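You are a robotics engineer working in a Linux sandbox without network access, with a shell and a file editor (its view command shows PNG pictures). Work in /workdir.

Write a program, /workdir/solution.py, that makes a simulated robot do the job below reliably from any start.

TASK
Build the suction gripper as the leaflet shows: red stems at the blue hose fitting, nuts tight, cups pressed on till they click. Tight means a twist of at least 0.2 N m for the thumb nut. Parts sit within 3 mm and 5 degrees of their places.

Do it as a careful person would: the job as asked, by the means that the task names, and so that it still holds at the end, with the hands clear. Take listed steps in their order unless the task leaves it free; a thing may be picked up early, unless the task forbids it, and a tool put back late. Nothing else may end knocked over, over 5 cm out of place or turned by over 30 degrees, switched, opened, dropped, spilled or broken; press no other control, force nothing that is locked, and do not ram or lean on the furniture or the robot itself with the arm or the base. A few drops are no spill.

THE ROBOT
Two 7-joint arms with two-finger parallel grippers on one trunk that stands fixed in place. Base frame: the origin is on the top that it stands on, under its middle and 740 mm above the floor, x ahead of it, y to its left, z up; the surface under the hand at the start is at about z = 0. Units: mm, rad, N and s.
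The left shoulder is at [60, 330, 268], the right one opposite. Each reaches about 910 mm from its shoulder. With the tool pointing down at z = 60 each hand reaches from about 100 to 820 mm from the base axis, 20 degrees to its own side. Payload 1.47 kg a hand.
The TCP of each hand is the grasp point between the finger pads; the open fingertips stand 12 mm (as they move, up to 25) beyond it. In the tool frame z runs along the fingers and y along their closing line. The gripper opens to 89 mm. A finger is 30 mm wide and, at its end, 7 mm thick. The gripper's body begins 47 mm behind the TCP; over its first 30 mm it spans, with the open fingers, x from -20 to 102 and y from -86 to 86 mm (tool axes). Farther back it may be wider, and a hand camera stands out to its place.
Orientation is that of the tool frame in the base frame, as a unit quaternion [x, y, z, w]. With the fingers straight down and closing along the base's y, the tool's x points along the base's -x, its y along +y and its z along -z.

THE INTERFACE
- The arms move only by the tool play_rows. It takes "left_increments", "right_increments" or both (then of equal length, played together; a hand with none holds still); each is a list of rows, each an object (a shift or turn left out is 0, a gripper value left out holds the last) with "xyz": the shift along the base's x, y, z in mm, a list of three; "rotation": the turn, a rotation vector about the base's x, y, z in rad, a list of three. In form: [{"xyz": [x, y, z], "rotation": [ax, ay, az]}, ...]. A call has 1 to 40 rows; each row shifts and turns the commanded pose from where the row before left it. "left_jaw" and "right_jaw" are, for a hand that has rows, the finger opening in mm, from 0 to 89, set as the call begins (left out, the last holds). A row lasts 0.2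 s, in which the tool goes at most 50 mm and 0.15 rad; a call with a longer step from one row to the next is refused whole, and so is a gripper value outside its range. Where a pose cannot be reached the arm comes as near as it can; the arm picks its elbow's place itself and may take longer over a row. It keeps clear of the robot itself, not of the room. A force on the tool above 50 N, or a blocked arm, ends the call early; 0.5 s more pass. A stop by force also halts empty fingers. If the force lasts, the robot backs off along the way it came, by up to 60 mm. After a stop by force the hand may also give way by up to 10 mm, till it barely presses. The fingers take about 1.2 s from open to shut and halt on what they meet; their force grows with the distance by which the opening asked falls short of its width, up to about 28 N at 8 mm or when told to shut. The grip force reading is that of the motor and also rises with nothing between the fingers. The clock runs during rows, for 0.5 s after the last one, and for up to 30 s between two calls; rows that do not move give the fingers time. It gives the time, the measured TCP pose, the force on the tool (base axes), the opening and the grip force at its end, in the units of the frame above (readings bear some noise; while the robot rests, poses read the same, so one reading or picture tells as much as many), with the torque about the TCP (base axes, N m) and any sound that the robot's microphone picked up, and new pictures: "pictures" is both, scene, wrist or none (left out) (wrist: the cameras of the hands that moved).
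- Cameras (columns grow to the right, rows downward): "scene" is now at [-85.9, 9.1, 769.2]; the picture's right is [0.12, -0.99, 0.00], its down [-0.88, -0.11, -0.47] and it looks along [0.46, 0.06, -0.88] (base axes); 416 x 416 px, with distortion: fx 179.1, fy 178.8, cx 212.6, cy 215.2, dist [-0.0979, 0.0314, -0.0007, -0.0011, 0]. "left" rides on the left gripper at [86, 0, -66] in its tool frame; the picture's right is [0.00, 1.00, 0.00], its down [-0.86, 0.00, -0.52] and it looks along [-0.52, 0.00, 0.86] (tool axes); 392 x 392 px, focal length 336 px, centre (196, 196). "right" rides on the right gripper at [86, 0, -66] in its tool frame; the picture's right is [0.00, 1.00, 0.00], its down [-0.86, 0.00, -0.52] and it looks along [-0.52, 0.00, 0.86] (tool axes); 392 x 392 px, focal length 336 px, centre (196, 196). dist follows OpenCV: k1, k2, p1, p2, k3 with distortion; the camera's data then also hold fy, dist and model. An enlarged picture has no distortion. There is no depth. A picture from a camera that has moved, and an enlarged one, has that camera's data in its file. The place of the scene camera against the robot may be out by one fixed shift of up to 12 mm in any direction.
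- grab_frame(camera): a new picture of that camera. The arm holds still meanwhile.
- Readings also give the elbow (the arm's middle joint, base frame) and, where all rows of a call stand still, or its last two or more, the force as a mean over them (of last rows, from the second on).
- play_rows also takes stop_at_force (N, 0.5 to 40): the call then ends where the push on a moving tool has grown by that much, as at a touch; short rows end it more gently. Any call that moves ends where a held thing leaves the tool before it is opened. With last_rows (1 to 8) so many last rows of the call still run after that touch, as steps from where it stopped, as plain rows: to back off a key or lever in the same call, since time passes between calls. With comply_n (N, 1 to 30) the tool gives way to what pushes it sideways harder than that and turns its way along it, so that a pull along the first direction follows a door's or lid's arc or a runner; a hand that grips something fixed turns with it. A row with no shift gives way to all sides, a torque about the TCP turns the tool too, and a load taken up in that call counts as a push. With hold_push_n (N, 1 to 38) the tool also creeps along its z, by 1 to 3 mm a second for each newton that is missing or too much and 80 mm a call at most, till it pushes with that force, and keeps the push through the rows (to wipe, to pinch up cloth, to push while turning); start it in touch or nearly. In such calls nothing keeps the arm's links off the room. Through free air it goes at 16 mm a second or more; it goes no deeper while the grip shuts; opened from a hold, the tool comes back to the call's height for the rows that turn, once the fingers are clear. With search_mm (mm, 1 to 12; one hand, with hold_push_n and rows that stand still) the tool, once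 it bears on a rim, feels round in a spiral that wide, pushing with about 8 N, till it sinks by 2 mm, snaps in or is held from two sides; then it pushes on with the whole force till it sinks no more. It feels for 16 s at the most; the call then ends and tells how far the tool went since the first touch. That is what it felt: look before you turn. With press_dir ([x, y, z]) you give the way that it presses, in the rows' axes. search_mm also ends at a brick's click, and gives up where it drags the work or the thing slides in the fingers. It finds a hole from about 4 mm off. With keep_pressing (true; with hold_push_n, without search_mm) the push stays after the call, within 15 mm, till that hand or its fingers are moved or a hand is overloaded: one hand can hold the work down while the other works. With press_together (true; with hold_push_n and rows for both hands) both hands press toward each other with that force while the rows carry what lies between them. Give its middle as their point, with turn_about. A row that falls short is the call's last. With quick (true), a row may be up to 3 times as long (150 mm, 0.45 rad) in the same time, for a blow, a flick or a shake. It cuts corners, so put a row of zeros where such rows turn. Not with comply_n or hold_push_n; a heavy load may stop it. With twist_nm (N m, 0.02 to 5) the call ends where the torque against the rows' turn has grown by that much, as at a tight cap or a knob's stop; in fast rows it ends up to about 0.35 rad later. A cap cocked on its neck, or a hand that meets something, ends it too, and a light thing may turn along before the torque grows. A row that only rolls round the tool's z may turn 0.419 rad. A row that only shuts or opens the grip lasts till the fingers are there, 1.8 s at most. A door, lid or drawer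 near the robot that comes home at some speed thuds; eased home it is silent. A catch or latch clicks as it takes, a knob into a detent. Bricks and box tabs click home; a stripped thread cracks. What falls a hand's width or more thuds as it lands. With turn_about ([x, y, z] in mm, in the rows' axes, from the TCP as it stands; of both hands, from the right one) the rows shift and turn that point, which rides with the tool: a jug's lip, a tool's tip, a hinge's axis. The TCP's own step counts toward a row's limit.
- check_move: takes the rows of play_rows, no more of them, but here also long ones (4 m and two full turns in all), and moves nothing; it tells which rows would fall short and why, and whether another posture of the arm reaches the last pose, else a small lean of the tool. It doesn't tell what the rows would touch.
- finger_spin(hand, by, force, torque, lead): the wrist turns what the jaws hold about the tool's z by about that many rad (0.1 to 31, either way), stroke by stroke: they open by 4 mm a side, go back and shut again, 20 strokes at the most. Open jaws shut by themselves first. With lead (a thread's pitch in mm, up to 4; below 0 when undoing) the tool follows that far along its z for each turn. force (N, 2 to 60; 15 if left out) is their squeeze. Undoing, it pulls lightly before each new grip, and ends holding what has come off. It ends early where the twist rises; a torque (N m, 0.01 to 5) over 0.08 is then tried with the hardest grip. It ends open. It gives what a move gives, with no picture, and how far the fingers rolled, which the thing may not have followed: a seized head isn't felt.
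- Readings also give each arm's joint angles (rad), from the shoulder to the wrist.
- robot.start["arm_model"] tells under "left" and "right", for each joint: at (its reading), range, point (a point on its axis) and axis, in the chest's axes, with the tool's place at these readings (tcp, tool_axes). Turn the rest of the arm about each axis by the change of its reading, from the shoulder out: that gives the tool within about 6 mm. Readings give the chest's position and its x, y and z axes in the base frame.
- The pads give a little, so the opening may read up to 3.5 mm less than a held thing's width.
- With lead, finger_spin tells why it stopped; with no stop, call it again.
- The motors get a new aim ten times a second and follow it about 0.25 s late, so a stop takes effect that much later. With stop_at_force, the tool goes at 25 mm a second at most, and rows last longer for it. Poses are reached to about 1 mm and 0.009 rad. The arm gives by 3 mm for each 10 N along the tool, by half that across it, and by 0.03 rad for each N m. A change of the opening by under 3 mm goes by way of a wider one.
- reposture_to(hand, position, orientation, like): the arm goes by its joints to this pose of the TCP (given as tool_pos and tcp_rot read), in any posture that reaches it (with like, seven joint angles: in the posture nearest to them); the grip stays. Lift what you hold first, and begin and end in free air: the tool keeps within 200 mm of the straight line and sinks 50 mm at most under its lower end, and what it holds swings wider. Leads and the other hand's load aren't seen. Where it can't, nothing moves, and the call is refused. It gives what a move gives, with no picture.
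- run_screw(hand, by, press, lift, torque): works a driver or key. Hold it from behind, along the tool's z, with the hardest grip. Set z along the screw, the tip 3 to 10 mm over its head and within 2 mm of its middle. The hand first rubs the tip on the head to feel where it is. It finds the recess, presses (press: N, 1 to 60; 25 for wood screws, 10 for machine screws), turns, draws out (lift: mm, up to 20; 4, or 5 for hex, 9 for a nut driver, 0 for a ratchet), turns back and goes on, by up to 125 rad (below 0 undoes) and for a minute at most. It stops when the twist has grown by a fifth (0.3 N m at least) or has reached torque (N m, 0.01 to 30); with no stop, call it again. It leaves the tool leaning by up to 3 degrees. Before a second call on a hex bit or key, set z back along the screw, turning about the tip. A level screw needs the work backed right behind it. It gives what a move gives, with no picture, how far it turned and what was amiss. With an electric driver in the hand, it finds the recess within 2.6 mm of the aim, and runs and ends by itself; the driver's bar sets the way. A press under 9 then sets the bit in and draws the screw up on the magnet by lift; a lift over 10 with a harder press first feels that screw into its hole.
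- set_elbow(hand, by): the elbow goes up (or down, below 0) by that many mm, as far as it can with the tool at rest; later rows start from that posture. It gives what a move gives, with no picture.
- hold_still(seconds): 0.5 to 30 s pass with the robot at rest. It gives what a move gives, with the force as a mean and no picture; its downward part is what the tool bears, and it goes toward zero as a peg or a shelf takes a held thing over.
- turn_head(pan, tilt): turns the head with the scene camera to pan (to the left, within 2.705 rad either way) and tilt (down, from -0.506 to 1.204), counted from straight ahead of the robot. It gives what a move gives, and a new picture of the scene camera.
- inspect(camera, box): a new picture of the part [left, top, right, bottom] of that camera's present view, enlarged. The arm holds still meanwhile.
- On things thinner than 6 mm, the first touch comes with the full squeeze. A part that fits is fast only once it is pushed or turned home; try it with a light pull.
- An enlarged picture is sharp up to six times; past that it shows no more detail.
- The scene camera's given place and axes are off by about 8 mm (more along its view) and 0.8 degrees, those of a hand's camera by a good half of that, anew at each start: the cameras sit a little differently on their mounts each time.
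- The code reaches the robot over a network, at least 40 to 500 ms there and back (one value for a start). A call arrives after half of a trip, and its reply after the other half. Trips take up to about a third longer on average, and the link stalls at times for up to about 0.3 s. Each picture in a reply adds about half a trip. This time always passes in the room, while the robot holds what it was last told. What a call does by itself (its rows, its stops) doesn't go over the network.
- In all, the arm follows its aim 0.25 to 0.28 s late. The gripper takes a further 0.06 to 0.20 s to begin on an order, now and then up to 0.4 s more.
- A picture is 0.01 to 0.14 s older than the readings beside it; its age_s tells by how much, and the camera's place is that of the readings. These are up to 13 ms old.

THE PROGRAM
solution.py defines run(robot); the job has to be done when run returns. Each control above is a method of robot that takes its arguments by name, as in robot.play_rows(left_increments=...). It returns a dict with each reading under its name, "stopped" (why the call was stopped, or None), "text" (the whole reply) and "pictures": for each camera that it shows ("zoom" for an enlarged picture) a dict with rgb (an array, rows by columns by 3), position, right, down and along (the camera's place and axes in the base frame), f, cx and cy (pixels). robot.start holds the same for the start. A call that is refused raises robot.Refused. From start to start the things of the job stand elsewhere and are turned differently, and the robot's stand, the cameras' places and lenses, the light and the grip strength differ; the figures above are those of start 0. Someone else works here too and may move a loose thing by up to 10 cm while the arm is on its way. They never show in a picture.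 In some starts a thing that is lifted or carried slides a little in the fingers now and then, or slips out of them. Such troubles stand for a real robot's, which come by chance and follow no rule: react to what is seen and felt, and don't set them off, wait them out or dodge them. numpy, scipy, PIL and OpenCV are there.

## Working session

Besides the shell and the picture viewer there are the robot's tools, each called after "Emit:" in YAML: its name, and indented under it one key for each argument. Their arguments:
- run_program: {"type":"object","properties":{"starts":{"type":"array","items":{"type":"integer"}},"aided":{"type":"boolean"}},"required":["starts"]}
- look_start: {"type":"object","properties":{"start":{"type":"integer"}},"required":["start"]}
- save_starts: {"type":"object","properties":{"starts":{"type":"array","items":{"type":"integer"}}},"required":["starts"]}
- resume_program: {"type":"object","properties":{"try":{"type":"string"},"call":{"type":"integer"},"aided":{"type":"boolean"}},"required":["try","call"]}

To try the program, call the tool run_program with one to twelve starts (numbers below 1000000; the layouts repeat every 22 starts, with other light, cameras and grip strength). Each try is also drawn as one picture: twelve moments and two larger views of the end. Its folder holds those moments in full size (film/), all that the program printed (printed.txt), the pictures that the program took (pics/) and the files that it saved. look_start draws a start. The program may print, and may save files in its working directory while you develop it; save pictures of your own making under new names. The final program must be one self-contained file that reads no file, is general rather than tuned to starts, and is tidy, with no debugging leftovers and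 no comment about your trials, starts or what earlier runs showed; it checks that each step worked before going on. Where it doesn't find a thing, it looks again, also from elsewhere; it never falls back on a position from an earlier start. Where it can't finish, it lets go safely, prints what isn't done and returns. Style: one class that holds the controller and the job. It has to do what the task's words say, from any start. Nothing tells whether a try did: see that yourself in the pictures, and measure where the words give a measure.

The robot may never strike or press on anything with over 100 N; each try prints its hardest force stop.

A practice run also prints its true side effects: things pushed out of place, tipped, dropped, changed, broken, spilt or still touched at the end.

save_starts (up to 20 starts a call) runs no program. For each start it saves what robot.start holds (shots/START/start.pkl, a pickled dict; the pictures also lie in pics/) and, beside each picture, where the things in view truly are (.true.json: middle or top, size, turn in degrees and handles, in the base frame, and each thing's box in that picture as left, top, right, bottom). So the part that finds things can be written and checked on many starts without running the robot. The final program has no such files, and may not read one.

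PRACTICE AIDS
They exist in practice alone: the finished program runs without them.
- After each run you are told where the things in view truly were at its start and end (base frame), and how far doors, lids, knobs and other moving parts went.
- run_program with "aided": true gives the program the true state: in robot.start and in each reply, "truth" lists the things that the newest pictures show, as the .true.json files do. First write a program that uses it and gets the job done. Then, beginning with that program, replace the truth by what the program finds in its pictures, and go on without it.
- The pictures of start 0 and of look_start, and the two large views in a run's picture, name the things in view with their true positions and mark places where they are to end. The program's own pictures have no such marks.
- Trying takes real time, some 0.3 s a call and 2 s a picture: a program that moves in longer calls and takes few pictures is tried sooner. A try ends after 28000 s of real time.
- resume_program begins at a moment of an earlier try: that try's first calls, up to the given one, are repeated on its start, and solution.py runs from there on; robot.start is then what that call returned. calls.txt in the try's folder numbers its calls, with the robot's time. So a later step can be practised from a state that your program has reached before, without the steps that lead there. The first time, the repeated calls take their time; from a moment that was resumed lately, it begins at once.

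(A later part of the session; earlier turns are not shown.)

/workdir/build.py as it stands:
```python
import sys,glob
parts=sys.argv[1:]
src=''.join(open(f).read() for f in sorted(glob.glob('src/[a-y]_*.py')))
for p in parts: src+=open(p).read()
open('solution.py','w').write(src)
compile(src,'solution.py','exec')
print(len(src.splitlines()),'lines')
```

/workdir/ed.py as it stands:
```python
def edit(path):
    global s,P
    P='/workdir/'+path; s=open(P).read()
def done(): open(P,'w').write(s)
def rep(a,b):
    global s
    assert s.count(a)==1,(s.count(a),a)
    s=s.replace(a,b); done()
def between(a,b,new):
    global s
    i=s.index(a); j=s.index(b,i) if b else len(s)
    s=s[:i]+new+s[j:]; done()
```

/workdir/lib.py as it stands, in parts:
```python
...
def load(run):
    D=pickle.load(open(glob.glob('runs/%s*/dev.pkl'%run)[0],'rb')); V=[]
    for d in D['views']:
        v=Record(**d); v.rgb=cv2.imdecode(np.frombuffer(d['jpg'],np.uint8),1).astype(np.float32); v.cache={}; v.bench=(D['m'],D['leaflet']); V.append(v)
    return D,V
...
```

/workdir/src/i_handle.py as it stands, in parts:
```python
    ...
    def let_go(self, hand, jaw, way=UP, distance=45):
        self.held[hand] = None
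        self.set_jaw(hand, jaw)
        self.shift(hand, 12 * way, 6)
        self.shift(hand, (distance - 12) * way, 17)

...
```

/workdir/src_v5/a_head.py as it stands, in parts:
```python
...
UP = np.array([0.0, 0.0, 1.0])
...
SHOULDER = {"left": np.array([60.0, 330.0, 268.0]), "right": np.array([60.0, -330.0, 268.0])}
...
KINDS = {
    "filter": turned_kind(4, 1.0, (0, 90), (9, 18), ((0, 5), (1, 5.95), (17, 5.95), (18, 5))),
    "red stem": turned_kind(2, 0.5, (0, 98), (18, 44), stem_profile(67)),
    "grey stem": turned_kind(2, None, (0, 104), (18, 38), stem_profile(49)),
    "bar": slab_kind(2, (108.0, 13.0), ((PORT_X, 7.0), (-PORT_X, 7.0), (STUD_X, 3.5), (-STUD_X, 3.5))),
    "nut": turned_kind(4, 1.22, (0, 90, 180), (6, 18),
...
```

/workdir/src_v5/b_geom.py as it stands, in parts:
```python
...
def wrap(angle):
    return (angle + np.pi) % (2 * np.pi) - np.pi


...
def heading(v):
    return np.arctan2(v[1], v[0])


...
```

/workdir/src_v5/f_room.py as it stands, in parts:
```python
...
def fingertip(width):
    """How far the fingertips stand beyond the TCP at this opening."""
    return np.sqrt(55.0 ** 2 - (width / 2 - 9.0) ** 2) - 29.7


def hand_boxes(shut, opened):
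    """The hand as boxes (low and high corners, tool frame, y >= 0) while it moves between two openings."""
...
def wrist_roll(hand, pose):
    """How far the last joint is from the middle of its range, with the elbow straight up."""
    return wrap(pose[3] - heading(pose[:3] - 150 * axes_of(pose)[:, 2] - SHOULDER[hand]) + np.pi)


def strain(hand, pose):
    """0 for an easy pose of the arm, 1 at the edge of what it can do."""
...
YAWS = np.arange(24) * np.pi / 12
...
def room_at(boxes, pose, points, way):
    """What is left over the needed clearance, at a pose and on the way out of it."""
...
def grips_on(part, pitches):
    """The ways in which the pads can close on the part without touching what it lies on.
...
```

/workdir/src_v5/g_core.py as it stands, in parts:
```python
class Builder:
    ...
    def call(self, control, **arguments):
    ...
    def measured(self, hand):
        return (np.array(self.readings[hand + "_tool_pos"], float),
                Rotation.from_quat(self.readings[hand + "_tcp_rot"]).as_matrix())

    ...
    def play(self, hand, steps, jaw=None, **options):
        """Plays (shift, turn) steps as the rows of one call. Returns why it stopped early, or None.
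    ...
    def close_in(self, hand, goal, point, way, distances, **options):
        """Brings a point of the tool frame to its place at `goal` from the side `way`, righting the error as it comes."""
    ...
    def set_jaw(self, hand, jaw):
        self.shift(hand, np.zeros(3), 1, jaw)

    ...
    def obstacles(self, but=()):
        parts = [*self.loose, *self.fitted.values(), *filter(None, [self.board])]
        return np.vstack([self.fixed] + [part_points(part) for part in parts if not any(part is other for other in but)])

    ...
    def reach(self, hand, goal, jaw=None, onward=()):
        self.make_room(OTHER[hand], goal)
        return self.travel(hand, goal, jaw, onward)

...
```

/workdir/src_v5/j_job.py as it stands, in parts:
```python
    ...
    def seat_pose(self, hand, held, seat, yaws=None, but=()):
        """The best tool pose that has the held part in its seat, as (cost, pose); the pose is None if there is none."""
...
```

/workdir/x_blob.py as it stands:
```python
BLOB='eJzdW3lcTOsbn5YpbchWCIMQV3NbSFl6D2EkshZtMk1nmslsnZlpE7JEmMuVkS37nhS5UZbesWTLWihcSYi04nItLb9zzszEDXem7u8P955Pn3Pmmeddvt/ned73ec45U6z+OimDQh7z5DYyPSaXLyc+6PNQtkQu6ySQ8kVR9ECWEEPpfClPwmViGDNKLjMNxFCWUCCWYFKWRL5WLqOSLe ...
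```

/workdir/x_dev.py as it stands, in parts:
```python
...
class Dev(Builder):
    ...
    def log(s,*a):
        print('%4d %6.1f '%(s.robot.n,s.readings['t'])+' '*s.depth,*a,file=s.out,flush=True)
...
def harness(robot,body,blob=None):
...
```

View /workdir/runs/028_start18/film.png

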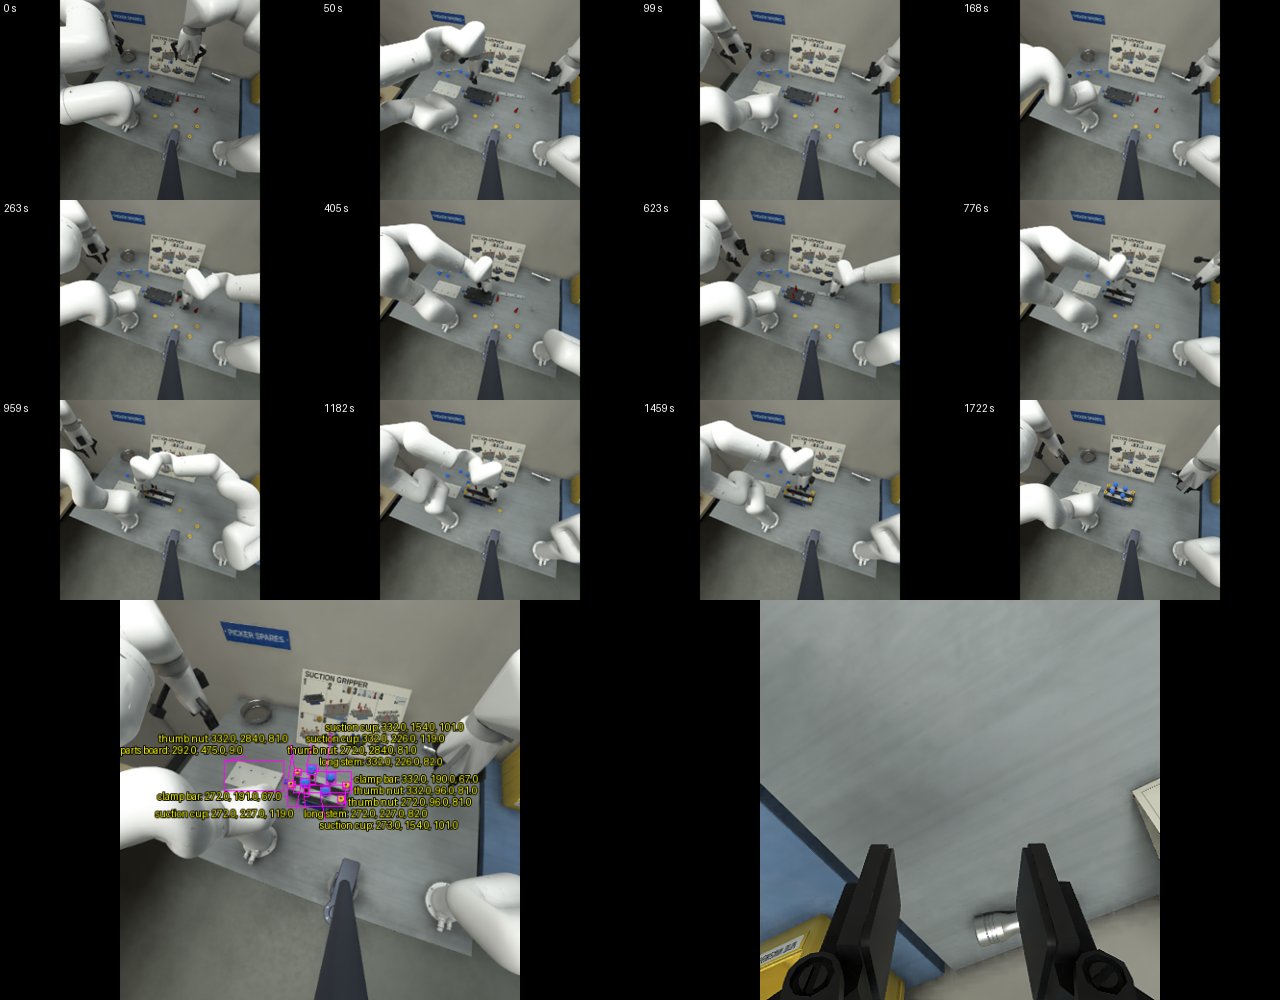

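```bash
cd /workdir && awk '$1>=270 && $1<=380' runs/028_start11/log.txt | cut -c1-260; echo ......; awk '$1>=915 && $1<=1095' runs/028_start11/log.txt | cut -c1-260
```

```text
 270  364.9      > play_rows {'hold_push_n': 6} |  | F [-1.5, -1.9, 5.0] M [-0.11, 0.02, -0.02] w 12.8 z 91.1
 270  364.9   put_in -> True [0.83 1.01 0.06]
 274  368.4   confirm -> 4 True true-err [-0.9 -1.  -0.5] T0
 274  368.4  install -> True
 274  368.4  install 5 red stem [332.1 -74.   81.5] T0 s0.00 real 518
 285  385.1   examine -> True left red stem [181.6 -80.4  33.5] T0 s0.80 true-err [-0.4  0.6 -0.5] T0
 292  397.1    check_held -> at [ 0.3   0.03 10.93] axis [ 0.01  0.   -1.  ] true-err [-0.4 -0.5 -0.5] T0
 294  399.8   take -> True direct True left pose [181.6  -80.42  43.24   2.62   0.  ] jaw 28 cost 0.9 w 12.5
 296  402.4      > play_rows {} | stopped in row 8 (left hand): the held thing left the tool | F [2.9, 2.4, 0.4] M [-0.15, 0.32, 0.0] w 0.2 z 184.7
 296  402.4   SLIPPED red stem [209.  -79.3 173.8] T0 s0.00
 296  402.4  review 
 305  410.4   confirm -> 1 True true-err [0.1 0.  0. ] T0
 306  410.4   confirm -> 2 True true-err [ 0.1 -0.   0. ] T0
 307  410.4   confirm -> 3 True true-err [0.1 0.  0. ] T0
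 308  410.4   confirm -> 4 True true-err [-0.9 -1.  -0.5] T0
 308  410.4  track_down red stem [209.  -79.3 173.8] T0 s0.00
 308  410.4   search ('red stem', array([209.04, -79.3 ,  20.  ]), 9)
 312  413.5   search -> ['red stem [182.2 -81.9  33.5] T0 s0.77']
 312  413.5  track_down -> red stem [182.2 -81.9  33.5] T0 s0.77 true-err [-0.8  0.1 -0.5] T0
 312  413.5  install 5 red stem [332.1 -74.   81.5] T0 s0.00 real 594
 323  439.6   examine -> True left red stem [182.1 -82.1  33.5] T0 s0.81 true-err [-0.9 -0.1 -0.5] T0
 330  453.2    check_held -> at [-1.47  0.01 10.13] axis [ 0.01 -0.   -1.  ] true-err [ 0.8  0.2 -0.5] T0
 332  455.9   take -> True direct True left pose [182.14 -82.05  43.25   2.62   0.  ] jaw 28 cost 0.9 w 12.9
 335  460.1    check_held -> at [-1.49  0.01 10.14] axis [ 0.01 -0.   -1.  ] true-err [ 0.5 -0.5  0.2] T0
 338  463.7   bring -> True [-0.87  0.22 13.05]
 342  468.9      > play_rows {'stop_at_force': 4} | stopped in row 11 (left hand): force | F [-0.7, 0.3, 0.0] M [0.03, -0.01, 0.01] w 12.9 z 91.7
 343  470.3      > play_rows {'hold_push_n': 6} |  | F [-2.4, 2.5, 4.8] M [0.12, 0.05, -0.01] w 12.9 z 91.6
 343  470.3   put_in -> True [ 1.03 -0.76 -0.05]
 347  473.9   confirm -> 5 True true-err [-0.9  1.  -0.5] T0
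 347  473.9  install -> True
 347  473.9  install 6 grey stem [ 272.1 -146.    72.5] T0 s0.00 real 647
 355  486.6   examine -> True right grey stem [ 333.2 -268.    24.5] T0 s0.84 true-err [ 0.2 -0.  -0.5] T0
 362  498.9    check_held -> at [-0.82 -0.04 18.58] axis [-0.   -0.01 -1.  ] true-err [-0.4  0.4 -0.6] T0
 364  501.8   take -> True direct True right pose [ 333.24 -268.01   43.24    2.09    0.  ] jaw 28 cost 1.3 w 12.8
 367  505.2    check_held -> at [-0.8  -0.07 18.64] axis [-0.   -0.01 -1.  ] true-err [-0.1 -0.2 -0.5] T0
 370  508.6   bring -> True [ 0.33  1.13 11.07]
 372  512.0      > play_rows {'stop_at_force': 4} | stopped in row 9 (right hand): force | F [-1.0, 0.4, 1.4] M [-0.02, 0.01, 0.01] w 12.8 z 91.2
 373  513.4      > play_rows {'hold_push_n': 6} |  | F [-1.4, -0.1, 4.5] M [-0.03, 0.02, 0.0] w 12.8 z 91.2
 373  513.4   put_in -> True [0.34 0.77 0.07]
 377  517.2   confirm -> 6 True true-err [ 0.1 -1.  -0.5] T0
 377  517.2  install -> True
 377  517.2  install 7 grey stem [ 332.1 -146.    72.5] T0 s0.00 real 688
......
 917 1462.9   bring -> True [ 0.69 -0.21  9.59]
 920 1466.9      > play_rows {'stop_at_force': 4} | heard: snap stopped in row 8 (left hand): force | F [0.2, -0.7, -0.3] M [-0.03, 0.01, 0.0] w 31.9 z 140.9
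 921 1468.2      > play_rows {'hold_push_n': 6} |  | F [-0.4, 1.4, 7.2] M [0.0, 0.1, 0.03] w 31.9 z 140.9
 921 1468.2   put_in -> True [-0.19  0.13 -0.51]
 925 1471.8   confirm -> 16 True true-err [ 0.1 -1.   0. ] T0
 925 1471.8  install -> True
 925 1471.8  install 17 cup [272.1 -74.  119. ] T0 s0.00 real 1523
 931 1482.3   examine -> True left cup [270.2 295.9  14.6] T61 s0.84 true-err [-0.8 -0.1 -0.4] T61
 941 1497.6    check_held -> at [ 0.49 -0.16 23.33] axis [-0.07 -0.   -1.  ] true-err [-0.4  0.3 -0.3] T60
 943 1500.2   take -> True direct True left pose [275.54 316.15  27.65   1.31   1.  ] jaw 49 cost 2.1 w 32.9
 946 1504.8      > play_rows {} | heard: thud | F [-0.7, 0.2, -0.2] M [0.05, -0.02, 0.01] w 24.8 z 145.7
 946 1504.8   SLIPPED cup [267.4 106.9 124.5] T27 s0.00
 949 1508.6  review 
 957 1515.6   confirm -> 10 True true-err [ 0.1 -0.   0. ] T0
 963 1520.0   confirm -> 11 True true-err [0.1 0.  0. ] T0
 967 1522.8   confirm -> 12 True true-err [ 0.1 -0.   0. ] T0
 968 1522.8   confirm -> 13 True true-err [0.1 0.  0. ] T0
 969 1522.8   confirm -> 14 True true-err [1.1 0.  0. ] T0
 970 1522.8   confirm -> 15 True true-err [ 0.1 -0.   0. ] T0
 974 1525.9   confirm -> 16 True true-err [ 0.1 -1.   0. ] T0
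 974 1525.9  track_down cup [267.4 106.9 124.5] T27 s0.00
 974 1525.9   search ('cup', array([267.36, 106.94,  20.  ]), 9)
 985 1538.1   search -> ['cup [236.9  93.4  13. ] T180 s0.87']
 985 1538.1  track_down -> cup [236.9  93.4  13. ] T180 s0.87 true-err [ -0.1   5.4 -10. ] T180
 985 1538.1  install 17 cup [272.1 -74.  119. ] T0 s0.00 real 1590
 993 1571.7   examine -> True left cup [237.   87.8  23. ] T180 s0.93 true-err [-0.  -0.2  0. ] T180
1001 1592.0    check_held -> at [-3.94  0.12 20.9 ] axis [-0.84 -0.    0.54] true-err [-0.2 -0.3 -0.1] T179
1003 1594.6   take -> True direct False left pose [247.38  98.24  37.65   0.79   1.  ] jaw 49 cost 15.9 w 32.0
1003 1594.6   set_down left
1011 1604.4    check_held -> at [-4.05  0.1  20.86] axis [-0.84 -0.    0.55] true-err [ 0.2  0.2 -0.3] T88
1013 1608.4      > play_rows {'stop_at_force': 2} | stopped in row 6 (left hand): force | F [-0.5, -1.1, -0.3] M [0.0, 0.02, -0.01] w 32.0 z 31.0
1016 1611.8   set_down -> cup [420.8  99.4  16.1] T89 s0.00 pitch -0.60
1022 1622.3   examine -> True left cup [412.3  98.5  16.1] T87 s0.93 true-err [0.3 0.5 0.1] T86
1030 1633.9    check_held -> at [-4.46  0.04 22.1 ] axis [ 0.79  0.   -0.61] true-err [ 0.3  0.  -0.2] T86
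1032 1636.4   take -> True direct False left pose [412.18 113.69  30.62   4.72  -0.6 ] jaw 49 cost 4.5 w 32.6
1032 1636.4   set_down left
1039 1647.4    check_held -> at [-4.45  0.04 22.3 ] axis [ 0.8  0.  -0.6] true-err [-0.1 -0.6  0.1] T0
1041 1651.6      > play_rows {'stop_at_force': 2} | stopped in row 8 (left hand): force | F [0.0, -0.1, 0.7] M [0.01, 0.03, 0.01] w 32.6 z 30.3
1044 1655.1   set_down -> cup [421.9 100.6  13. ] T1 s0.00 pitch 0.90
1050 1664.0   examine -> True left cup [421.9 100.7  13. ] T0 s0.97 true-err [-0.1 -0.3 -0. ] T0
1058 1674.0    check_held -> at [-0.65 -0.   24.26] axis [-0. -0. -1.] true-err [ 0.1 -0.2 -0.3] T0
1060 1676.5   take -> True direct True left pose [421.88 100.72  35.74   1.83   0.  ] jaw 49 cost 0.9 w 32.7
1063 1680.9    check_held -> at [-0.75 -0.01 24.47] axis [-0. -0. -1.] true-err [-0.2  0.1 -0.2] T0
1066 1684.4   bring -> True [ 0.44 -0.48 10.03]
1070 1689.5      > play_rows {'hold_push_n': 6} | heard: snap | F [-0.1, 2.5, 6.8] M [0.18, 0.11, 0.01] w 32.7 z 142.9
1070 1689.5   put_in -> True [-0.18 -0.32 -0.57]
1074 1694.0   confirm -> 17 True true-err [ 0.1 -0.   0. ] T0
1074 1694.0  install -> True
1074 1694.0  review 
1084 1705.3   confirm -> 10 True true-err [ 0.1 -0.   0. ] T0
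1085 1705.3   confirm -> 11 True true-err [0.1 0.  0. ] T0
1086 1705.3   confirm -> 12 True true-err [ 0.1 -0.   0. ] T0
1087 1705.3   confirm -> 13 True true-err [0.1 0.  0. ] T0
1088 1705.3   confirm -> 14 True true-err [1.1 0.  0. ] T0
1089 1705.3   confirm -> 15 True true-err [ 0.1 -0.   0. ] T0
1090 1705.3   confirm -> 16 True true-err [ 0.1 -1.   0. ] T0
1091 1705.3   confirm -> 17 True true-err [ 0.1 -0.   0. ] T0
```

```bash
cd /workdir && awk '$1>=465 && $1<=580' runs/028_start18/log.txt | cut -c1-260; grep -h "tighten ->" runs/028_start*/log.txt | cut -c1-100; grep -h "twist_nm': 0.[23]" runs/028_start*/log.txt | cut -c1-260 | head -50
```

```text
 472  666.9   examine -> True left bar [480.7 566.4   6.7] T0 s0.80 true-err [-0.3  0.4  1.7] T0
 478  680.2   examine -> True left cup [418.8 620.7  13. ] T0 s0.91 true-err [-0.2 -0.3  0. ] T0
 485  690.2    check_held -> at [ 9.85  0.16 23.06] axis [-0. -0. -1.] true-err [-0.2 -0.3 -0.3] T0
 487  693.0   take -> True direct False left pose [410.97 616.19  35.75   3.67   0.  ] jaw 49 cost 3.9 w 31.6
 487  693.0   set_down left
 492  700.8      > play_rows {} | heard: thud stopped in row 10 (left hand): the held thing left the tool | F [-0.6, -0.3, 0.5] M [0.01, -0.01, -0.02] w 0.0 z 170.5
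 492  700.8   SLIPPED cup [487.5 139.6 147.4] T0 s0.00
 492  700.8  review 
 497  703.9   confirm -> 5 True true-err [-0.1 -0.1 -0.5] T0
 498  703.9   confirm -> 7 True true-err [-0.1 -1.1 -0.5] T0
 499  703.9   confirm -> 8 True true-err [-0.1 -1.   0. ] T0
 499  703.9  track_down cup [487.5 139.6 147.4] T0 s0.00
 499  703.9   search ('cup', array([487.45, 139.64,  20.  ]), 9)
 502  707.0   search -> ['cup [474.7 367.6  13. ] T0 s0.94', 'cup [496.3 441.1  14.8] T0 s0.88', 'cup [415.9 531.1  13. ] T0 s0.84', 'cup [406. 331.  13.] T180 s0.94']
 502  707.0  track_down -> cup [474.7 367.6  13. ] T0 s0.94 true-err [-0.3  0.6  0. ] T0; cup [496.3 441.1  14.8] T0 s0.88 true-err [-0.7  0.1  1.8] T0; cup [415.9 531.1  13. ] T0 s0.84 true-err [-0.1 -0.9  0. ] T0; cup [406. 331.  13.] T180 s0.94 true-err [ 0
 502  707.0  install 9 bar [331.9 189.9  67. ] T0 s0.00 real 852
 509  727.1   examine -> True left bar [480.7 566.4   5.7] T0 s0.84 true-err [-0.3  0.4  0.7] T0
 516  743.7    check_held -> at [-0.03  0.17 22.2 ] axis [ 0.    0.01 -1.  ] true-err [-0.7 -0.1  0.2] T0
 518  746.5   take -> True direct True left pose [480.7  566.42  27.34   2.03   0.  ] jaw 41 cost 1.1 w 26.0
 522  752.4    check_held -> at [ 0.2   0.22 22.24] axis [-0.    0.01 -1.  ] true-err [ 0.2 -0.7  0.7] T0
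 525  756.3   bring -> True [-0.56  0.36 53.36]
 536  773.3      > play_rows {'stop_at_force': 4} | stopped in row 18 (left hand): force | F [-0.7, -0.4, 1.0] M [-0.16, 0.0, -0.07] w 26.0 z 89.7
 537  774.8      > play_rows {'hold_push_n': 6} |  | F [-1.7, 0.0, 4.3] M [-0.2, 0.03, -0.09] w 26.0 z 89.7
 537  774.8   put_in -> True [ 0.57 -0.37  0.46]
 541  778.9   confirm -> 9 True true-err [-0.1 -0.1  0. ] T0
 541  778.9  install -> True
 541  778.9  review 
 546  782.0   confirm -> 8 True true-err [-0.1 -1.   0. ] T0
 547  782.0   confirm -> 9 True true-err [-0.1 -0.1  0. ] T0
 547  782.0  install 10 nut [271.9 284.   81. ] T0 s0.00 real 929
 554  793.5   examine -> True left nut [144.1 167.    9. ] T0 s0.83 true-err [ 0.1  0.  -0. ] T0
 561  805.2    check_held -> at [ 0.59  0.04 24.06] axis [-0.44 -0.   -0.9 ] true-err [ 0.8 -0.9 -0. ] T0
 563  808.0   take -> True direct False left pose [148.62 159.2   30.69   2.09  -0.45] jaw 41 cost 3.9 w 26.0
 563  808.0   set_down left
 575  819.6    check_held -> at [ 0.59  0.06 24.08] axis [-0.44 -0.   -0.9 ] true-err [ 0.3 -0.6  0.2] T0
 577  824.0      > play_rows {'stop_at_force': 2} | stopped in row 7 (left hand): force | F [-0.4, 0.0, 0.5] M [0.01, -0.04, 0.0] w 26.0 z 30.9
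 580  827.9   set_down -> nut [241.7   9.3   9. ] T0 s0.00 pitch -0.45
 665  996.8   tighten -> True M [0.12, 0.08, -0.05] z 100.9
 730 1131.8   tighten -> True M [0.21, -0.06, -0.12] z 102.7
 805 1283.6   tighten -> True M [0.12, -0.05, -0.11] z 102.5
 897 1452.3   tighten -> True M [0.27, -0.1, -0.21] z 101.0
 570  826.1   tighten -> True M [-0.06, 0.04, -0.1] z 102.4
 634  961.5   tighten -> True M [0.11, 0.09, -0.05] z 102.2
 735 1147.6   tighten -> True M [-0.02, -0.17, 0.01] z 102.5
 800 1278.9   tighten -> True M [0.07, 0.0, -0.14] z 102.3
 585  795.4   tighten -> True M [0.1, -0.08, -0.03] z 102.8
 662  957.2   tighten -> True M [0.01, -0.01, -0.15] z 101.1
 726 1086.9   tighten -> True M [-0.03, 0.01, -0.12] z 102.7
 819 1247.9   tighten -> True M [-0.18, 0.05, -0.02] z 102.7
 593  866.2   tighten -> True M [0.0, -0.01, -0.12] z 101.0
 662 1019.2   tighten -> True M [0.06, 0.03, -0.2] z 102.0
 729 1163.4   tighten -> True M [-0.09, 0.02, 0.05] z 103.0
 803 1300.3   tighten -> True M [0.0, 0.04, -0.11] z 102.9
 561  854.0   tighten -> True M [-0.13, -0.03, -0.08] z 102.7
 649 1020.6   tighten -> True M [-0.01, 0.0, -0.04] z 102.3
 750 1209.3   tighten -> True M [0.16, -0.12, -0.07] z 101.0
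 811 1335.3   tighten -> True M [-0.08, 0.09, -0.07] z 102.4
 646  976.4   tighten -> True M [-0.06, 0.07, -0.29] z 102.2
 716 1133.1   tighten -> True M [-0.13, -0.08, -0.09] z 102.5
 785 1278.8   tighten -> True M [0.07, 0.05, -0.22] z 101.2
 846 1411.6   tighten -> True M [-0.1, -0.06, -0.03] z 101.8
 566  876.5   tighten -> True M [0.06, 0.03, -0.14] z 102.4
 635 1019.0   tighten -> True M [-0.05, 0.02, -0.1] z 101.9
 724 1187.8   tighten -> True M [-0.12, 0.1, -0.06] z 101.7
 795 1330.5   tighten -> True M [-0.14, -0.11, -0.18] z 101.9
 736 1084.2   tighten -> True M [0.03, 0.0, -0.17] z 101.7
 801 1229.9   tighten -> True M [-0.11, -0.03, -0.1] z 101.9
 895 1406.7   tighten -> True M [-0.15, 0.15, 0.01] z 100.9
 954 1533.6   tighten -> True M [0.13, -0.06, -0.14] z 101.2
 665  996.8      > play_rows {'twist_nm': 0.32000000000000006, 'left_jaw': 0.0} | stopped in row 31 (left hand): the torque grew by the amount asked | F [0.5, 0.8, -0.8] M [0.12, 0.08, -0.05] w 24.7 z 100.9
 730 1131.8      > play_rows {'twist_nm': 0.32000000000000006, 'right_jaw': 0.0} | stopped in row 21 (right hand): the torque grew by the amount asked | F [-1.2, -1.0, 1.2] M [0.21, -0.06, -0.12] w 25.0 z 102.7
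 802 1276.7      > play_rows {'twist_nm': 0.32000000000000006, 'left_jaw': 0.0} |  | F [2.4, -4.1, -0.3] M [-0.04, 0.03, 0.19] w 26.0 z 102.7
 805 1283.6      > play_rows {'twist_nm': 0.26, 'left_jaw': 0.0} | stopped in row 13 (left hand): the torque grew by the amount asked | F [0.8, -0.5, 0.8] M [0.12, -0.05, -0.11] w 25.1 z 102.5
 897 1452.3      > play_rows {'twist_nm': 0.32000000000000006, 'right_jaw': 0.0} | stopped in row 24 (right hand): the torque grew by the amount asked | F [0.0, 0.3, -0.5] M [0.27, -0.1, -0.21] w 25.1 z 101.0
 570  826.1      > play_rows {'twist_nm': 0.32000000000000006, 'right_jaw': 0.0} | stopped in row 21 (right hand): the torque grew by the amount asked | F [1.2, -0.5, 0.2] M [-0.06, 0.04, -0.1] w 25.1 z 102.4
 634  961.5      > play_rows {'twist_nm': 0.32000000000000006, 'left_jaw': 0.0} | stopped in row 28 (left hand): the torque grew by the amount asked | F [0.0, 0.1, 1.2] M [0.11, 0.09, -0.05] w 25.1 z 102.2
 735 1147.6      > play_rows {'twist_nm': 0.32000000000000006, 'right_jaw': 0.0} | stopped in row 32 (right hand): the torque grew by the amount asked | F [-0.2, 1.0, 0.4] M [-0.02, -0.17, 0.01] w 25.2 z 102.5
 797 1274.9      > play_rows {'twist_nm': 0.32000000000000006, 'right_jaw': 0.0} |  | F [-2.2, 2.1, 0.1] M [0.04, -0.04, 0.29] w 25.2 z 101.3
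 800 1278.9      > play_rows {'twist_nm': 0.26, 'right_jaw': 0.0} | stopped in row 4 (right hand): the torque grew by the amount asked | F [-1.8, -0.6, 0.1] M [0.07, 0.0, -0.14] w 25.2 z 102.3
 582  790.8      > play_rows {'twist_nm': 0.32000000000000006, 'right_jaw': 0.0} |  | F [-0.4, 1.0, 0.1] M [0.0, 0.0, 0.16] w 25.4 z 102.8
 585  795.4      > play_rows {'twist_nm': 0.26, 'right_jaw': 0.0} | stopped in row 7 (right hand): the torque grew by the amount asked | F [1.1, 2.6, -0.3] M [0.1, -0.08, -0.03] w 25.1 z 102.8
 662  957.2      > play_rows {'twist_nm': 0.32000000000000006, 'left_jaw': 0.0} | stopped in row 27 (left hand): the torque grew by the amount asked | F [1.0, 0.7, -0.1] M [0.01, -0.01, -0.15] w 25.2 z 101.1
 726 1086.9      > play_rows {'twist_nm': 0.32000000000000006, 'right_jaw': 0.0} | stopped in row 28 (right hand): the torque grew by the amount asked | F [0.1, -1.3, 0.7] M [-0.03, 0.01, -0.12] w 25.1 z 102.7
 819 1247.9      > play_rows {'twist_nm': 0.32000000000000006, 'right_jaw': 0.0} | stopped in row 23 (right hand): the torque grew by the amount asked | F [-0.5, 2.2, -0.7] M [-0.18, 0.05, -0.02] w 25.2 z 102.7
 593  866.2      > play_rows {'twist_nm': 0.32000000000000006, 'right_jaw': 0.0} | stopped in row 28 (right hand): the torque grew by the amount asked | F [0.6, 1.5, -1.4] M [0.0, -0.01, -0.12] w 25.1 z 101.0
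 659 1012.8      > play_rows {'twist_nm': 0.32000000000000006, 'right_jaw': 0.0} |  | F [0.8, 2.3, 0.7] M [0.02, 0.02, 0.06] w 25.4 z 101.2
 662 1019.2      > play_rows {'twist_nm': 0.26, 'right_jaw': 0.0} | stopped in row 8 (right hand): the torque grew by the amount asked | F [0.7, 1.1, 0.1] M [0.06, 0.03, -0.2] w 25.7 z 102.0
 726 1157.6      > play_rows {'twist_nm': 0.32000000000000006, 'right_jaw': 0.0} |  | F [0.5, -0.7, -0.7] M [-0.07, 0.04, 0.06] w 25.5 z 102.9
 729 1163.4      > play_rows {'twist_nm': 0.26, 'right_jaw': 0.0} | stopped in row 10 (right hand): the torque grew by the amount asked | F [-0.5, 0.7, 0.2] M [-0.09, 0.02, 0.05] w 25.3 z 103.0
 803 1300.3      > play_rows {'twist_nm': 0.32000000000000006, 'left_jaw': 0.0} | stopped in row 27 (left hand): the torque grew by the amount asked | F [-0.9, 0.0, 0.8] M [0.0, 0.04, -0.11] w 25.2 z 102.9
 561  854.0      > play_rows {'twist_nm': 0.32000000000000006, 'left_jaw': 0.0} | stopped in row 25 (left hand): the torque grew by the amount asked | F [0.0, -0.2, 0.6] M [-0.13, -0.03, -0.08] w 25.3 z 102.7
 649 1020.6      > play_rows {'twist_nm': 0.32000000000000006, 'right_jaw': 0.0} | stopped in row 26 (right hand): the torque grew by the amount asked | F [0.5, -0.2, 0.4] M [-0.01, 0.0, -0.04] w 25.3 z 102.3
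 747 1203.6      > play_rows {'twist_nm': 0.32000000000000006, 'right_jaw': 0.0} |  | F [0.6, 6.3, -0.7] M [0.23, -0.01, 0.08] w 25.8 z 101.1
 750 1209.3      > play_rows {'twist_nm': 0.26, 'right_jaw': 0.0} | stopped in row 8 (right hand): the torque grew by the amount asked | F [-1.5, -0.5, 1.1] M [0.16, -0.12, -0.07] w 25.0 z 101.0
 811 1335.3      > play_rows {'twist_nm': 0.32000000000000006, 'right_jaw': 0.0} | stopped in row 29 (right hand): the torque grew by the amount asked | F [0.6, -0.4, -1.4] M [-0.08, 0.09, -0.07] w 25.1 z 102.4
 646  976.4      > play_rows {'twist_nm': 0.32000000000000006, 'right_jaw': 0.0} | stopped in row 19 (right hand): the torque grew by the amount asked | F [-1.1, 1.8, -0.1] M [-0.06, 0.07, -0.29] w 25.2 z 102.2
 716 1133.1      > play_rows {'twist_nm': 0.32000000000000006, 'left_jaw': 0.0} | stopped in row 25 (left hand): the torque grew by the amount asked | F [-0.2, 0.2, 1.1] M [-0.13, -0.08, -0.09] w 25.3 z 102.5
 785 1278.8      > play_rows {'twist_nm': 0.32000000000000006, 'left_jaw': 0.0} | stopped in row 30 (left hand): the torque grew by the amount asked | F [0.5, -0.9, 0.2] M [0.07, 0.05, -0.22] w 25.3 z 101.2
 846 1411.6      > play_rows {'twist_nm': 0.32000000000000006, 'left_jaw': 0.0} | stopped in row 25 (left hand): the torque grew by the amount asked | F [-0.6, 1.8, 1.2] M [-0.1, -0.06, -0.03] w 25.1 z 101.8
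 566  876.5      > play_rows {'twist_nm': 0.32000000000000006, 'left_jaw': 0.0} | stopped in row 26 (left hand): the torque grew by the amount asked | F [1.1, 0.5, 0.9] M [0.06, 0.03, -0.14] w 25.0 z 102.4
 635 1019.0      > play_rows {'twist_nm': 0.32000000000000006, 'right_jaw': 0.0} | stopped in row 16 (right hand): the torque grew by the amount asked | F [-0.3, -0.4, 0.0] M [-0.05, 0.02, -0.1] w 25.9 z 101.9
 724 1187.8      > play_rows {'twist_nm': 0.32000000000000006, 'right_jaw': 0.0} | stopped in row 18 (right hand): the torque grew by the amount asked | F [1.8, -0.4, 0.3] M [-0.12, 0.1, -0.06] w 25.6 z 101.7
 792 1326.4      > play_rows {'twist_nm': 0.32000000000000006, 'left_jaw': 0.0} |  | F [0.6, -0.8, -0.5] M [0.2, 0.08, 0.15] w 25.5 z 102.1
 795 1330.5      > play_rows {'twist_nm': 0.26, 'left_jaw': 0.0} | stopped in row 4 (left hand): the torque grew by the amount asked | F [0.5, -1.8, 0.4] M [-0.14, -0.11, -0.18] w 25.3 z 101.9
 736 1084.2      > play_rows {'twist_nm': 0.32000000000000006, 'left_jaw': 0.0} | stopped in row 27 (left hand): the torque grew by the amount asked | F [-1.1, 0.7, -0.9] M [0.03, 0.0, -0.17] w 25.3 z 101.7
 801 1229.9      > play_rows {'twist_nm': 0.32000000000000006, 'right_jaw': 0.0} | stopped in row 29 (right hand): the torque grew by the amount asked | F [-0.3, -0.2, 0.4] M [-0.11, -0.03, -0.1] w 25.1 z 101.9
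 892 1398.8      > play_rows {'twist_nm': 0.32000000000000006, 'right_jaw': 0.0} |  | F [-1.6, -4.1, 2.7] M [0.08, -0.04, 0.1] w 25.3 z 101.1
 895 1406.7      > play_rows {'twist_nm': 0.26, 'right_jaw': 0.0} | stopped in row 13 (right hand): the torque grew by the amount asked | F [0.9, 0.4, -0.1] M [-0.15, 0.15, 0.01] w 25.3 z 100.9
 954 1533.6      > play_rows {'twist_nm': 0.32000000000000006, 'right_jaw': 0.0} | stopped in row 31 (right hand): the torque grew by the amount asked | F [-1.4, -0.1, 1.2] M [0.13, -0.06, -0.14] w 25.3 z 101.2
```

```bash
cd /workdir && cat mk.py x_b.py; python - <<'E'
import pickle
d=pickle.load(open('runs/028_start18/dev.pkl','rb'))
print([k for k in d['states'] if k[1]>640])
for v in d['views'][-3:-2]:
    for o in v['truth']:
        if 'nut' in o['name']: print(o)
E
awk '$1>=640 && $1<=650' runs/028_start18/log.txt | cut -c1-260; sed -n 640,650p runs/028_start18/calls.txt | cut -c1-300
```

```text
# usage: mk.py run call body.py  -> solution.py that resumes from a saved state
import sys,glob,pickle,zlib,base64,subprocess
exec(open('lib.py').read())
D=pickle.load(open(glob.glob('runs/%s*/dev.pkl'%sys.argv[1])[0],'rb'))
if len(sys.argv)<3: print(list(D['states'])); sys.exit()
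st=[v for k,v in D['states'].items() if k[1]==int(sys.argv[2])][0]
open('x_blob.py','w').write('BLOB=%r\n'%base64.b64encode(zlib.compress(st)).decode())
subprocess.run([sys.executable,'build.py','x_dev.py','x_blob.py',sys.argv[3]])
def run(robot):
    def body(b):
        b.build=b.fill_seats
        b.run()
    harness(robot,body,BLOB)
[('install', 650), ('put_in', 682), ('tighten', 685), ('install', 720), ('put_in', 750), ('tighten', 754), ('install', 789), ('put_in', 811), ('tighten', 815), ('review', 850), ('install', 858), ('put_in', 881), ('install', 891), ('put_in', 918), ('install', 925), ('put_in', 980), ('install', 986), ('put_in', 1041), ('review', 1047), ('end', 1065)]
{'name': 'thumb nut', 'centre': [332.0, 96.0, 81.0], 'size': [26.0, 26.0, 18.0], 'yaw': -97.0, 'tilt': 0, 'foot_top_z': [72.0, 90.0]}
{'name': 'thumb nut', 'centre': [272.0, 284.0, 81.0], 'size': [26.0, 26.0, 18.0], 'yaw': -69.0, 'tilt': 0, 'foot_top_z': [72.0, 90.0]}
{'name': 'thumb nut', 'centre': [332.0, 284.0, 81.0], 'size': [26.0, 26.0, 18.0], 'yaw': 145.0, 'tilt': 0, 'foot_top_z': [72.0, 90.0]}
{'name': 'thumb nut', 'centre': [272.0, 96.0, 81.0], 'size': [26.0, 26.0, 18.0], 'yaw': -10.0, 'tilt': 0, 'foot_top_z': [72.0, 90.0]}
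 642  962.9      > play_rows {'twist_nm': 0.1, 'right_jaw': 21.8} | stopped in row 10 (right hand): the torque grew by the amount asked | F [-1.2, 1.1, -0.6] M [-0.01, -0.05, -0.08] w 25.2 z 101.4
 646  976.4      > play_rows {'twist_nm': 0.32000000000000006, 'right_jaw': 0.0} | stopped in row 19 (right hand): the torque grew by the amount asked | F [-1.1, 1.8, -0.1] M [-0.06, 0.07, -0.29] w 25.2 z 102.2
 646  976.4   tighten -> True M [-0.06, 0.07, -0.29] z 102.2
 650  979.6   confirm -> 10 True true-err [-0.1 -0.   0. ] T0
 650  979.6  install -> True
 650  979.6  install 11 nut [331.9 283.9  81. ] T0 s0.00 real 1091
640 959.0 s play_rows
641 959.9 s play_rows
642 962.9 s play_rows
643 965.8 s play_rows
644 966.7 s play_rows
645 968.0 s play_rows
646 976.4 s play_rows
647 977.5 s play_rows
648 978.5 s play_rows
649 979.6 s play_rows
650 979.8 s inspect
```

```bash
cd /workdir && cat > x_n.py <<'E'
def run(robot):
    def body(b):
        for n in (10,11,12,13):
            seat=b.seats[n]; width=KINDS['nut'].width
            held=next(grips_on(seat,(0.0,)))[1]
            hand=min(SHOULDER,key=lambda h:b.seat_pose(h,held,seat,but=[seat])[0])
            pose=b.seat_pose(hand,held,seat,but=[seat])[1]
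            middle=np.array([0,0,fingertip(width)-4]); pose=np.r_[seat.at+UP*middle[2],pose[3],0]
            assert b.reach(hand,pose+[0,0,45,0,0],width+10)
            def yaw():
                r=b.call('grab_frame',camera=hand)
                o=min([o for o in r['truth'] if o['name']=='thumb nut'],key=lambda o:np.linalg.norm(seat.at-o['centre']))
                return o['yaw'] if np.linalg.norm(seat.at-o['centre'])<5 else None
            b.close_in(hand,pose,middle,UP,(10,0,0))
            b.log('nut',n,hand,'yaw',yaw(),'M open',b.call('hold_still',seconds=1)[hand+'_moment'])
            b.set_jaw(hand,0)
            b.log(' gripped',yaw(),b.call('hold_still',seconds=1)[hand+'_moment'],b.readings[hand+'_grip_force'])
            y0=heading(b.measured(hand)[1][:,1])
            for k in range(22):
                b.play(hand,[(np.zeros(3),-UP*0.012)]+[(np.zeros(3),np.zeros(3))]*3)
                m=b.readings[hand+'_moment'][2]
                b.log('  step',k,'hand %.1f'%np.degrees(wrap(heading(b.measured(hand)[1][:,1])-y0)),'Mz',m,'nut',yaw())
            b.let_go(hand,width+10)
    harness(robot,body,BLOB)
E
python mk.py 028_start18 858 x_n.py
```

```text
2097 lines
```

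Emit:
resume_program:
  try: "028_start18"
  call: 858
  aided: true

```text
start 18: the program ran to its end; ended at 1433 s after 7 calls; force stops 0; side effects: none; picture: runs/029_start18/film.png
truly, at the start (base frame, mm): long stem middle [279.0, -104.0, 34.0], turned 62.0 degrees; long stem middle [327.0, 51.0, 34.0], turned 164.0 degrees; short stem middle [194.0, 56.0, 25.0], turned -2.0 degrees; dust filter middle [488.0, 321.0, 9.0], turned 39.0 degrees; short stem middle [335.0, -229.0, 25.0], turned -95.0 degrees; clamp bar middle [481.0, 566.0, 5.0], turned -64.0 degrees; clamp bar middle [405.0, -40.0, 5.0], turned 98.0 degrees; thumb nut middle [144.0, 167.0, 9.0], turned -2.0 degrees; suction cup middle [419.0, 621.0, 13.0], turned 63.0 degrees; thumb nut middle [118.0, 6.0, 9.0], turned -1.0 degrees; suction cup middle [416.0, 532.0, 13.0], turned 8.0 degrees; thumb nut middle [84.0, -100.0, 9.0], turned 138.0 degrees; suction cup middle [497.0, 441.0, 13.0], turned 33.0 degrees; thumb nut middle [167.0, -135.0, 9.0], turned 72.0 degrees; suction cup middle [475.0, 367.0, 13.0], turned 156.0 degrees; parts board middle [292.0, 475.0, 9.0], turned -90.0 degrees
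truly, at the end (base frame, mm): long stem middle [332.0, 226.0, 82.0], turned 77.0 degrees; long stem middle [272.0, 226.0, 82.0], turned 179.0 degrees; short stem middle [272.0, 154.0, 73.0], turned -2.0 degrees; dust filter middle [272.0, 226.0, 50.0], turned 7.0 degrees; short stem middle [332.0, 154.0, 73.0], turned -50.0 degrees; clamp bar middle [332.0, 190.0, 67.0], turned -90.0 degrees; clamp bar middle [272.0, 191.0, 67.0], turned 90.0 degrees; thumb nut middle [332.0, 96.0, 81.0], turned -97.0 degrees; suction cup middle [406.0, 331.0, 13.0], turned -77.0 degrees; thumb nut middle [272.0, 284.0, 81.0], turned -69.0 degrees; suction cup middle [416.0, 532.0, 13.0], turned 8.0 degrees; thumb nut middle [332.0, 284.0, 81.0], turned 145.0 degrees; suction cup middle [497.0, 441.0, 13.0], turned 33.0 degrees; thumb nut middle [272.0, 96.0, 81.0], turned -10.0 degrees; suction cup middle [475.0, 367.0, 13.0], turned 156.0 degrees; folded orange t-shirt middle [-56.0, 1086.0, 31.0], turned 1.0 degrees
Traceback (most recent call last):
  File "solution.py", line 2067, in harness
    body(b)
    ~~~~^^^
  File "solution.py", line 2082, in body
    assert b.reach(hand,pose+[0,0,45,0,0],width+10)
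           ~~~~~~~^^^^^^^^^^^^^^^^^^^^^^^^^^^^^^^^^
AssertionError

fitted 14 real 12
```

```bash
cd /workdir && cat runs/029_start18/log.txt | cut -c1-300; ls runs | tail -3
```

```text
 865 1432.5  travel failed right [271.91 283.95 147.16   4.45   0.  ] strain 0.66
 865 1432.5  Traceback (most recent call last):
  File "solution.py", line 2067, in harness
    body(b)
    ~~~~^^^
  File "solution.py", line 2082, in body
    assert b.reach(hand,pose+[0,0,45,0,0],width+10)
           ~~~~~~~^^^^^^^^^^^^^^^^^^^^^^^^^^^^^^^^^
AssertionError

028_start19
028_start4
029_start18
```

```bash
cd /workdir && python - <<'E'
exec(open('ed.py').read())
edit('x_n.py')
between("            held=next(","            def yaw():",'''            middle=np.array([0,0,fingertip(width)-4])
            opts=[(strain(h,p)+0.3*abs(wrist_roll(h,p)),h,p) for h in SHOULDER for y in YAWS for p in [np.r_[seat.at+UP*middle[2],y,0]]
                  if room_at(hand_boxes(width,width+10),p,b.obstacles([seat]),UP)>1]
            opts.sort(key=lambda o:o[0])
            hand,pose=next((h,p) for _,h,p in opts if b.reach(h,p+[0,0,45,0,0],width+10))
''')
E
python mk.py 028_start18 858 x_n.py
```

```text
2097 lines
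```

Emit:
resume_program:
  try: "028_start18"
  call: 858
  aided: true

```text
start 18: the program ran to its end; ended at 1677 s after 251 calls; force stops 0; side effects: none; picture: runs/030_start18/film.png
truly, at the start (base frame, mm): long stem middle [279.0, -104.0, 34.0], turned 62.0 degrees; long stem middle [327.0, 51.0, 34.0], turned 164.0 degrees; short stem middle [194.0, 56.0, 25.0], turned -2.0 degrees; dust filter middle [488.0, 321.0, 9.0], turned 39.0 degrees; short stem middle [335.0, -229.0, 25.0], turned -95.0 degrees; clamp bar middle [481.0, 566.0, 5.0], turned -64.0 degrees; clamp bar middle [405.0, -40.0, 5.0], turned 98.0 degrees; thumb nut middle [144.0, 167.0, 9.0], turned -2.0 degrees; suction cup middle [419.0, 621.0, 13.0], turned 63.0 degrees; thumb nut middle [118.0, 6.0, 9.0], turned -1.0 degrees; suction cup middle [416.0, 532.0, 13.0], turned 8.0 degrees; thumb nut middle [84.0, -100.0, 9.0], turned 138.0 degrees; suction cup middle [497.0, 441.0, 13.0], turned 33.0 degrees; thumb nut middle [167.0, -135.0, 9.0], turned 72.0 degrees; suction cup middle [475.0, 367.0, 13.0], turned 156.0 degrees; parts board middle [292.0, 475.0, 9.0], turned -90.0 degrees
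truly, at the end (base frame, mm): long stem middle [332.0, 226.0, 82.0], turned 77.0 degrees; long stem middle [272.0, 226.0, 82.0], turned 179.0 degrees; short stem middle [272.0, 154.0, 73.0], turned -2.0 degrees; short stem middle [332.0, 154.0, 73.0], turned -50.0 degrees; clamp bar middle [332.0, 190.0, 67.0], turned -90.0 degrees; clamp bar middle [272.0, 191.0, 67.0], turned 90.0 degrees; thumb nut middle [332.0, 96.0, 81.0], turned -103.0 degrees; suction cup middle [406.0, 331.0, 13.0], turned -77.0 degrees; thumb nut middle [272.0, 284.0, 81.0], turned -76.0 degrees; suction cup middle [416.0, 532.0, 13.0], turned 8.0 degrees; thumb nut middle [332.0, 284.0, 81.0], turned 138.0 degrees; thumb nut middle [272.0, 96.0, 81.0], turned -21.0 degrees; suction cup middle [475.0, 367.0, 13.0], turned 156.0 degrees; leaflet middle [627.0, 174.0, 133.0], turned -89.0 degrees; parts board middle [292.0, 475.0, 9.0], turned -90.0 degrees; torch middle [667.0, -250.0, 22.0], turned -104.0 degrees
fitted 14 real 441
```

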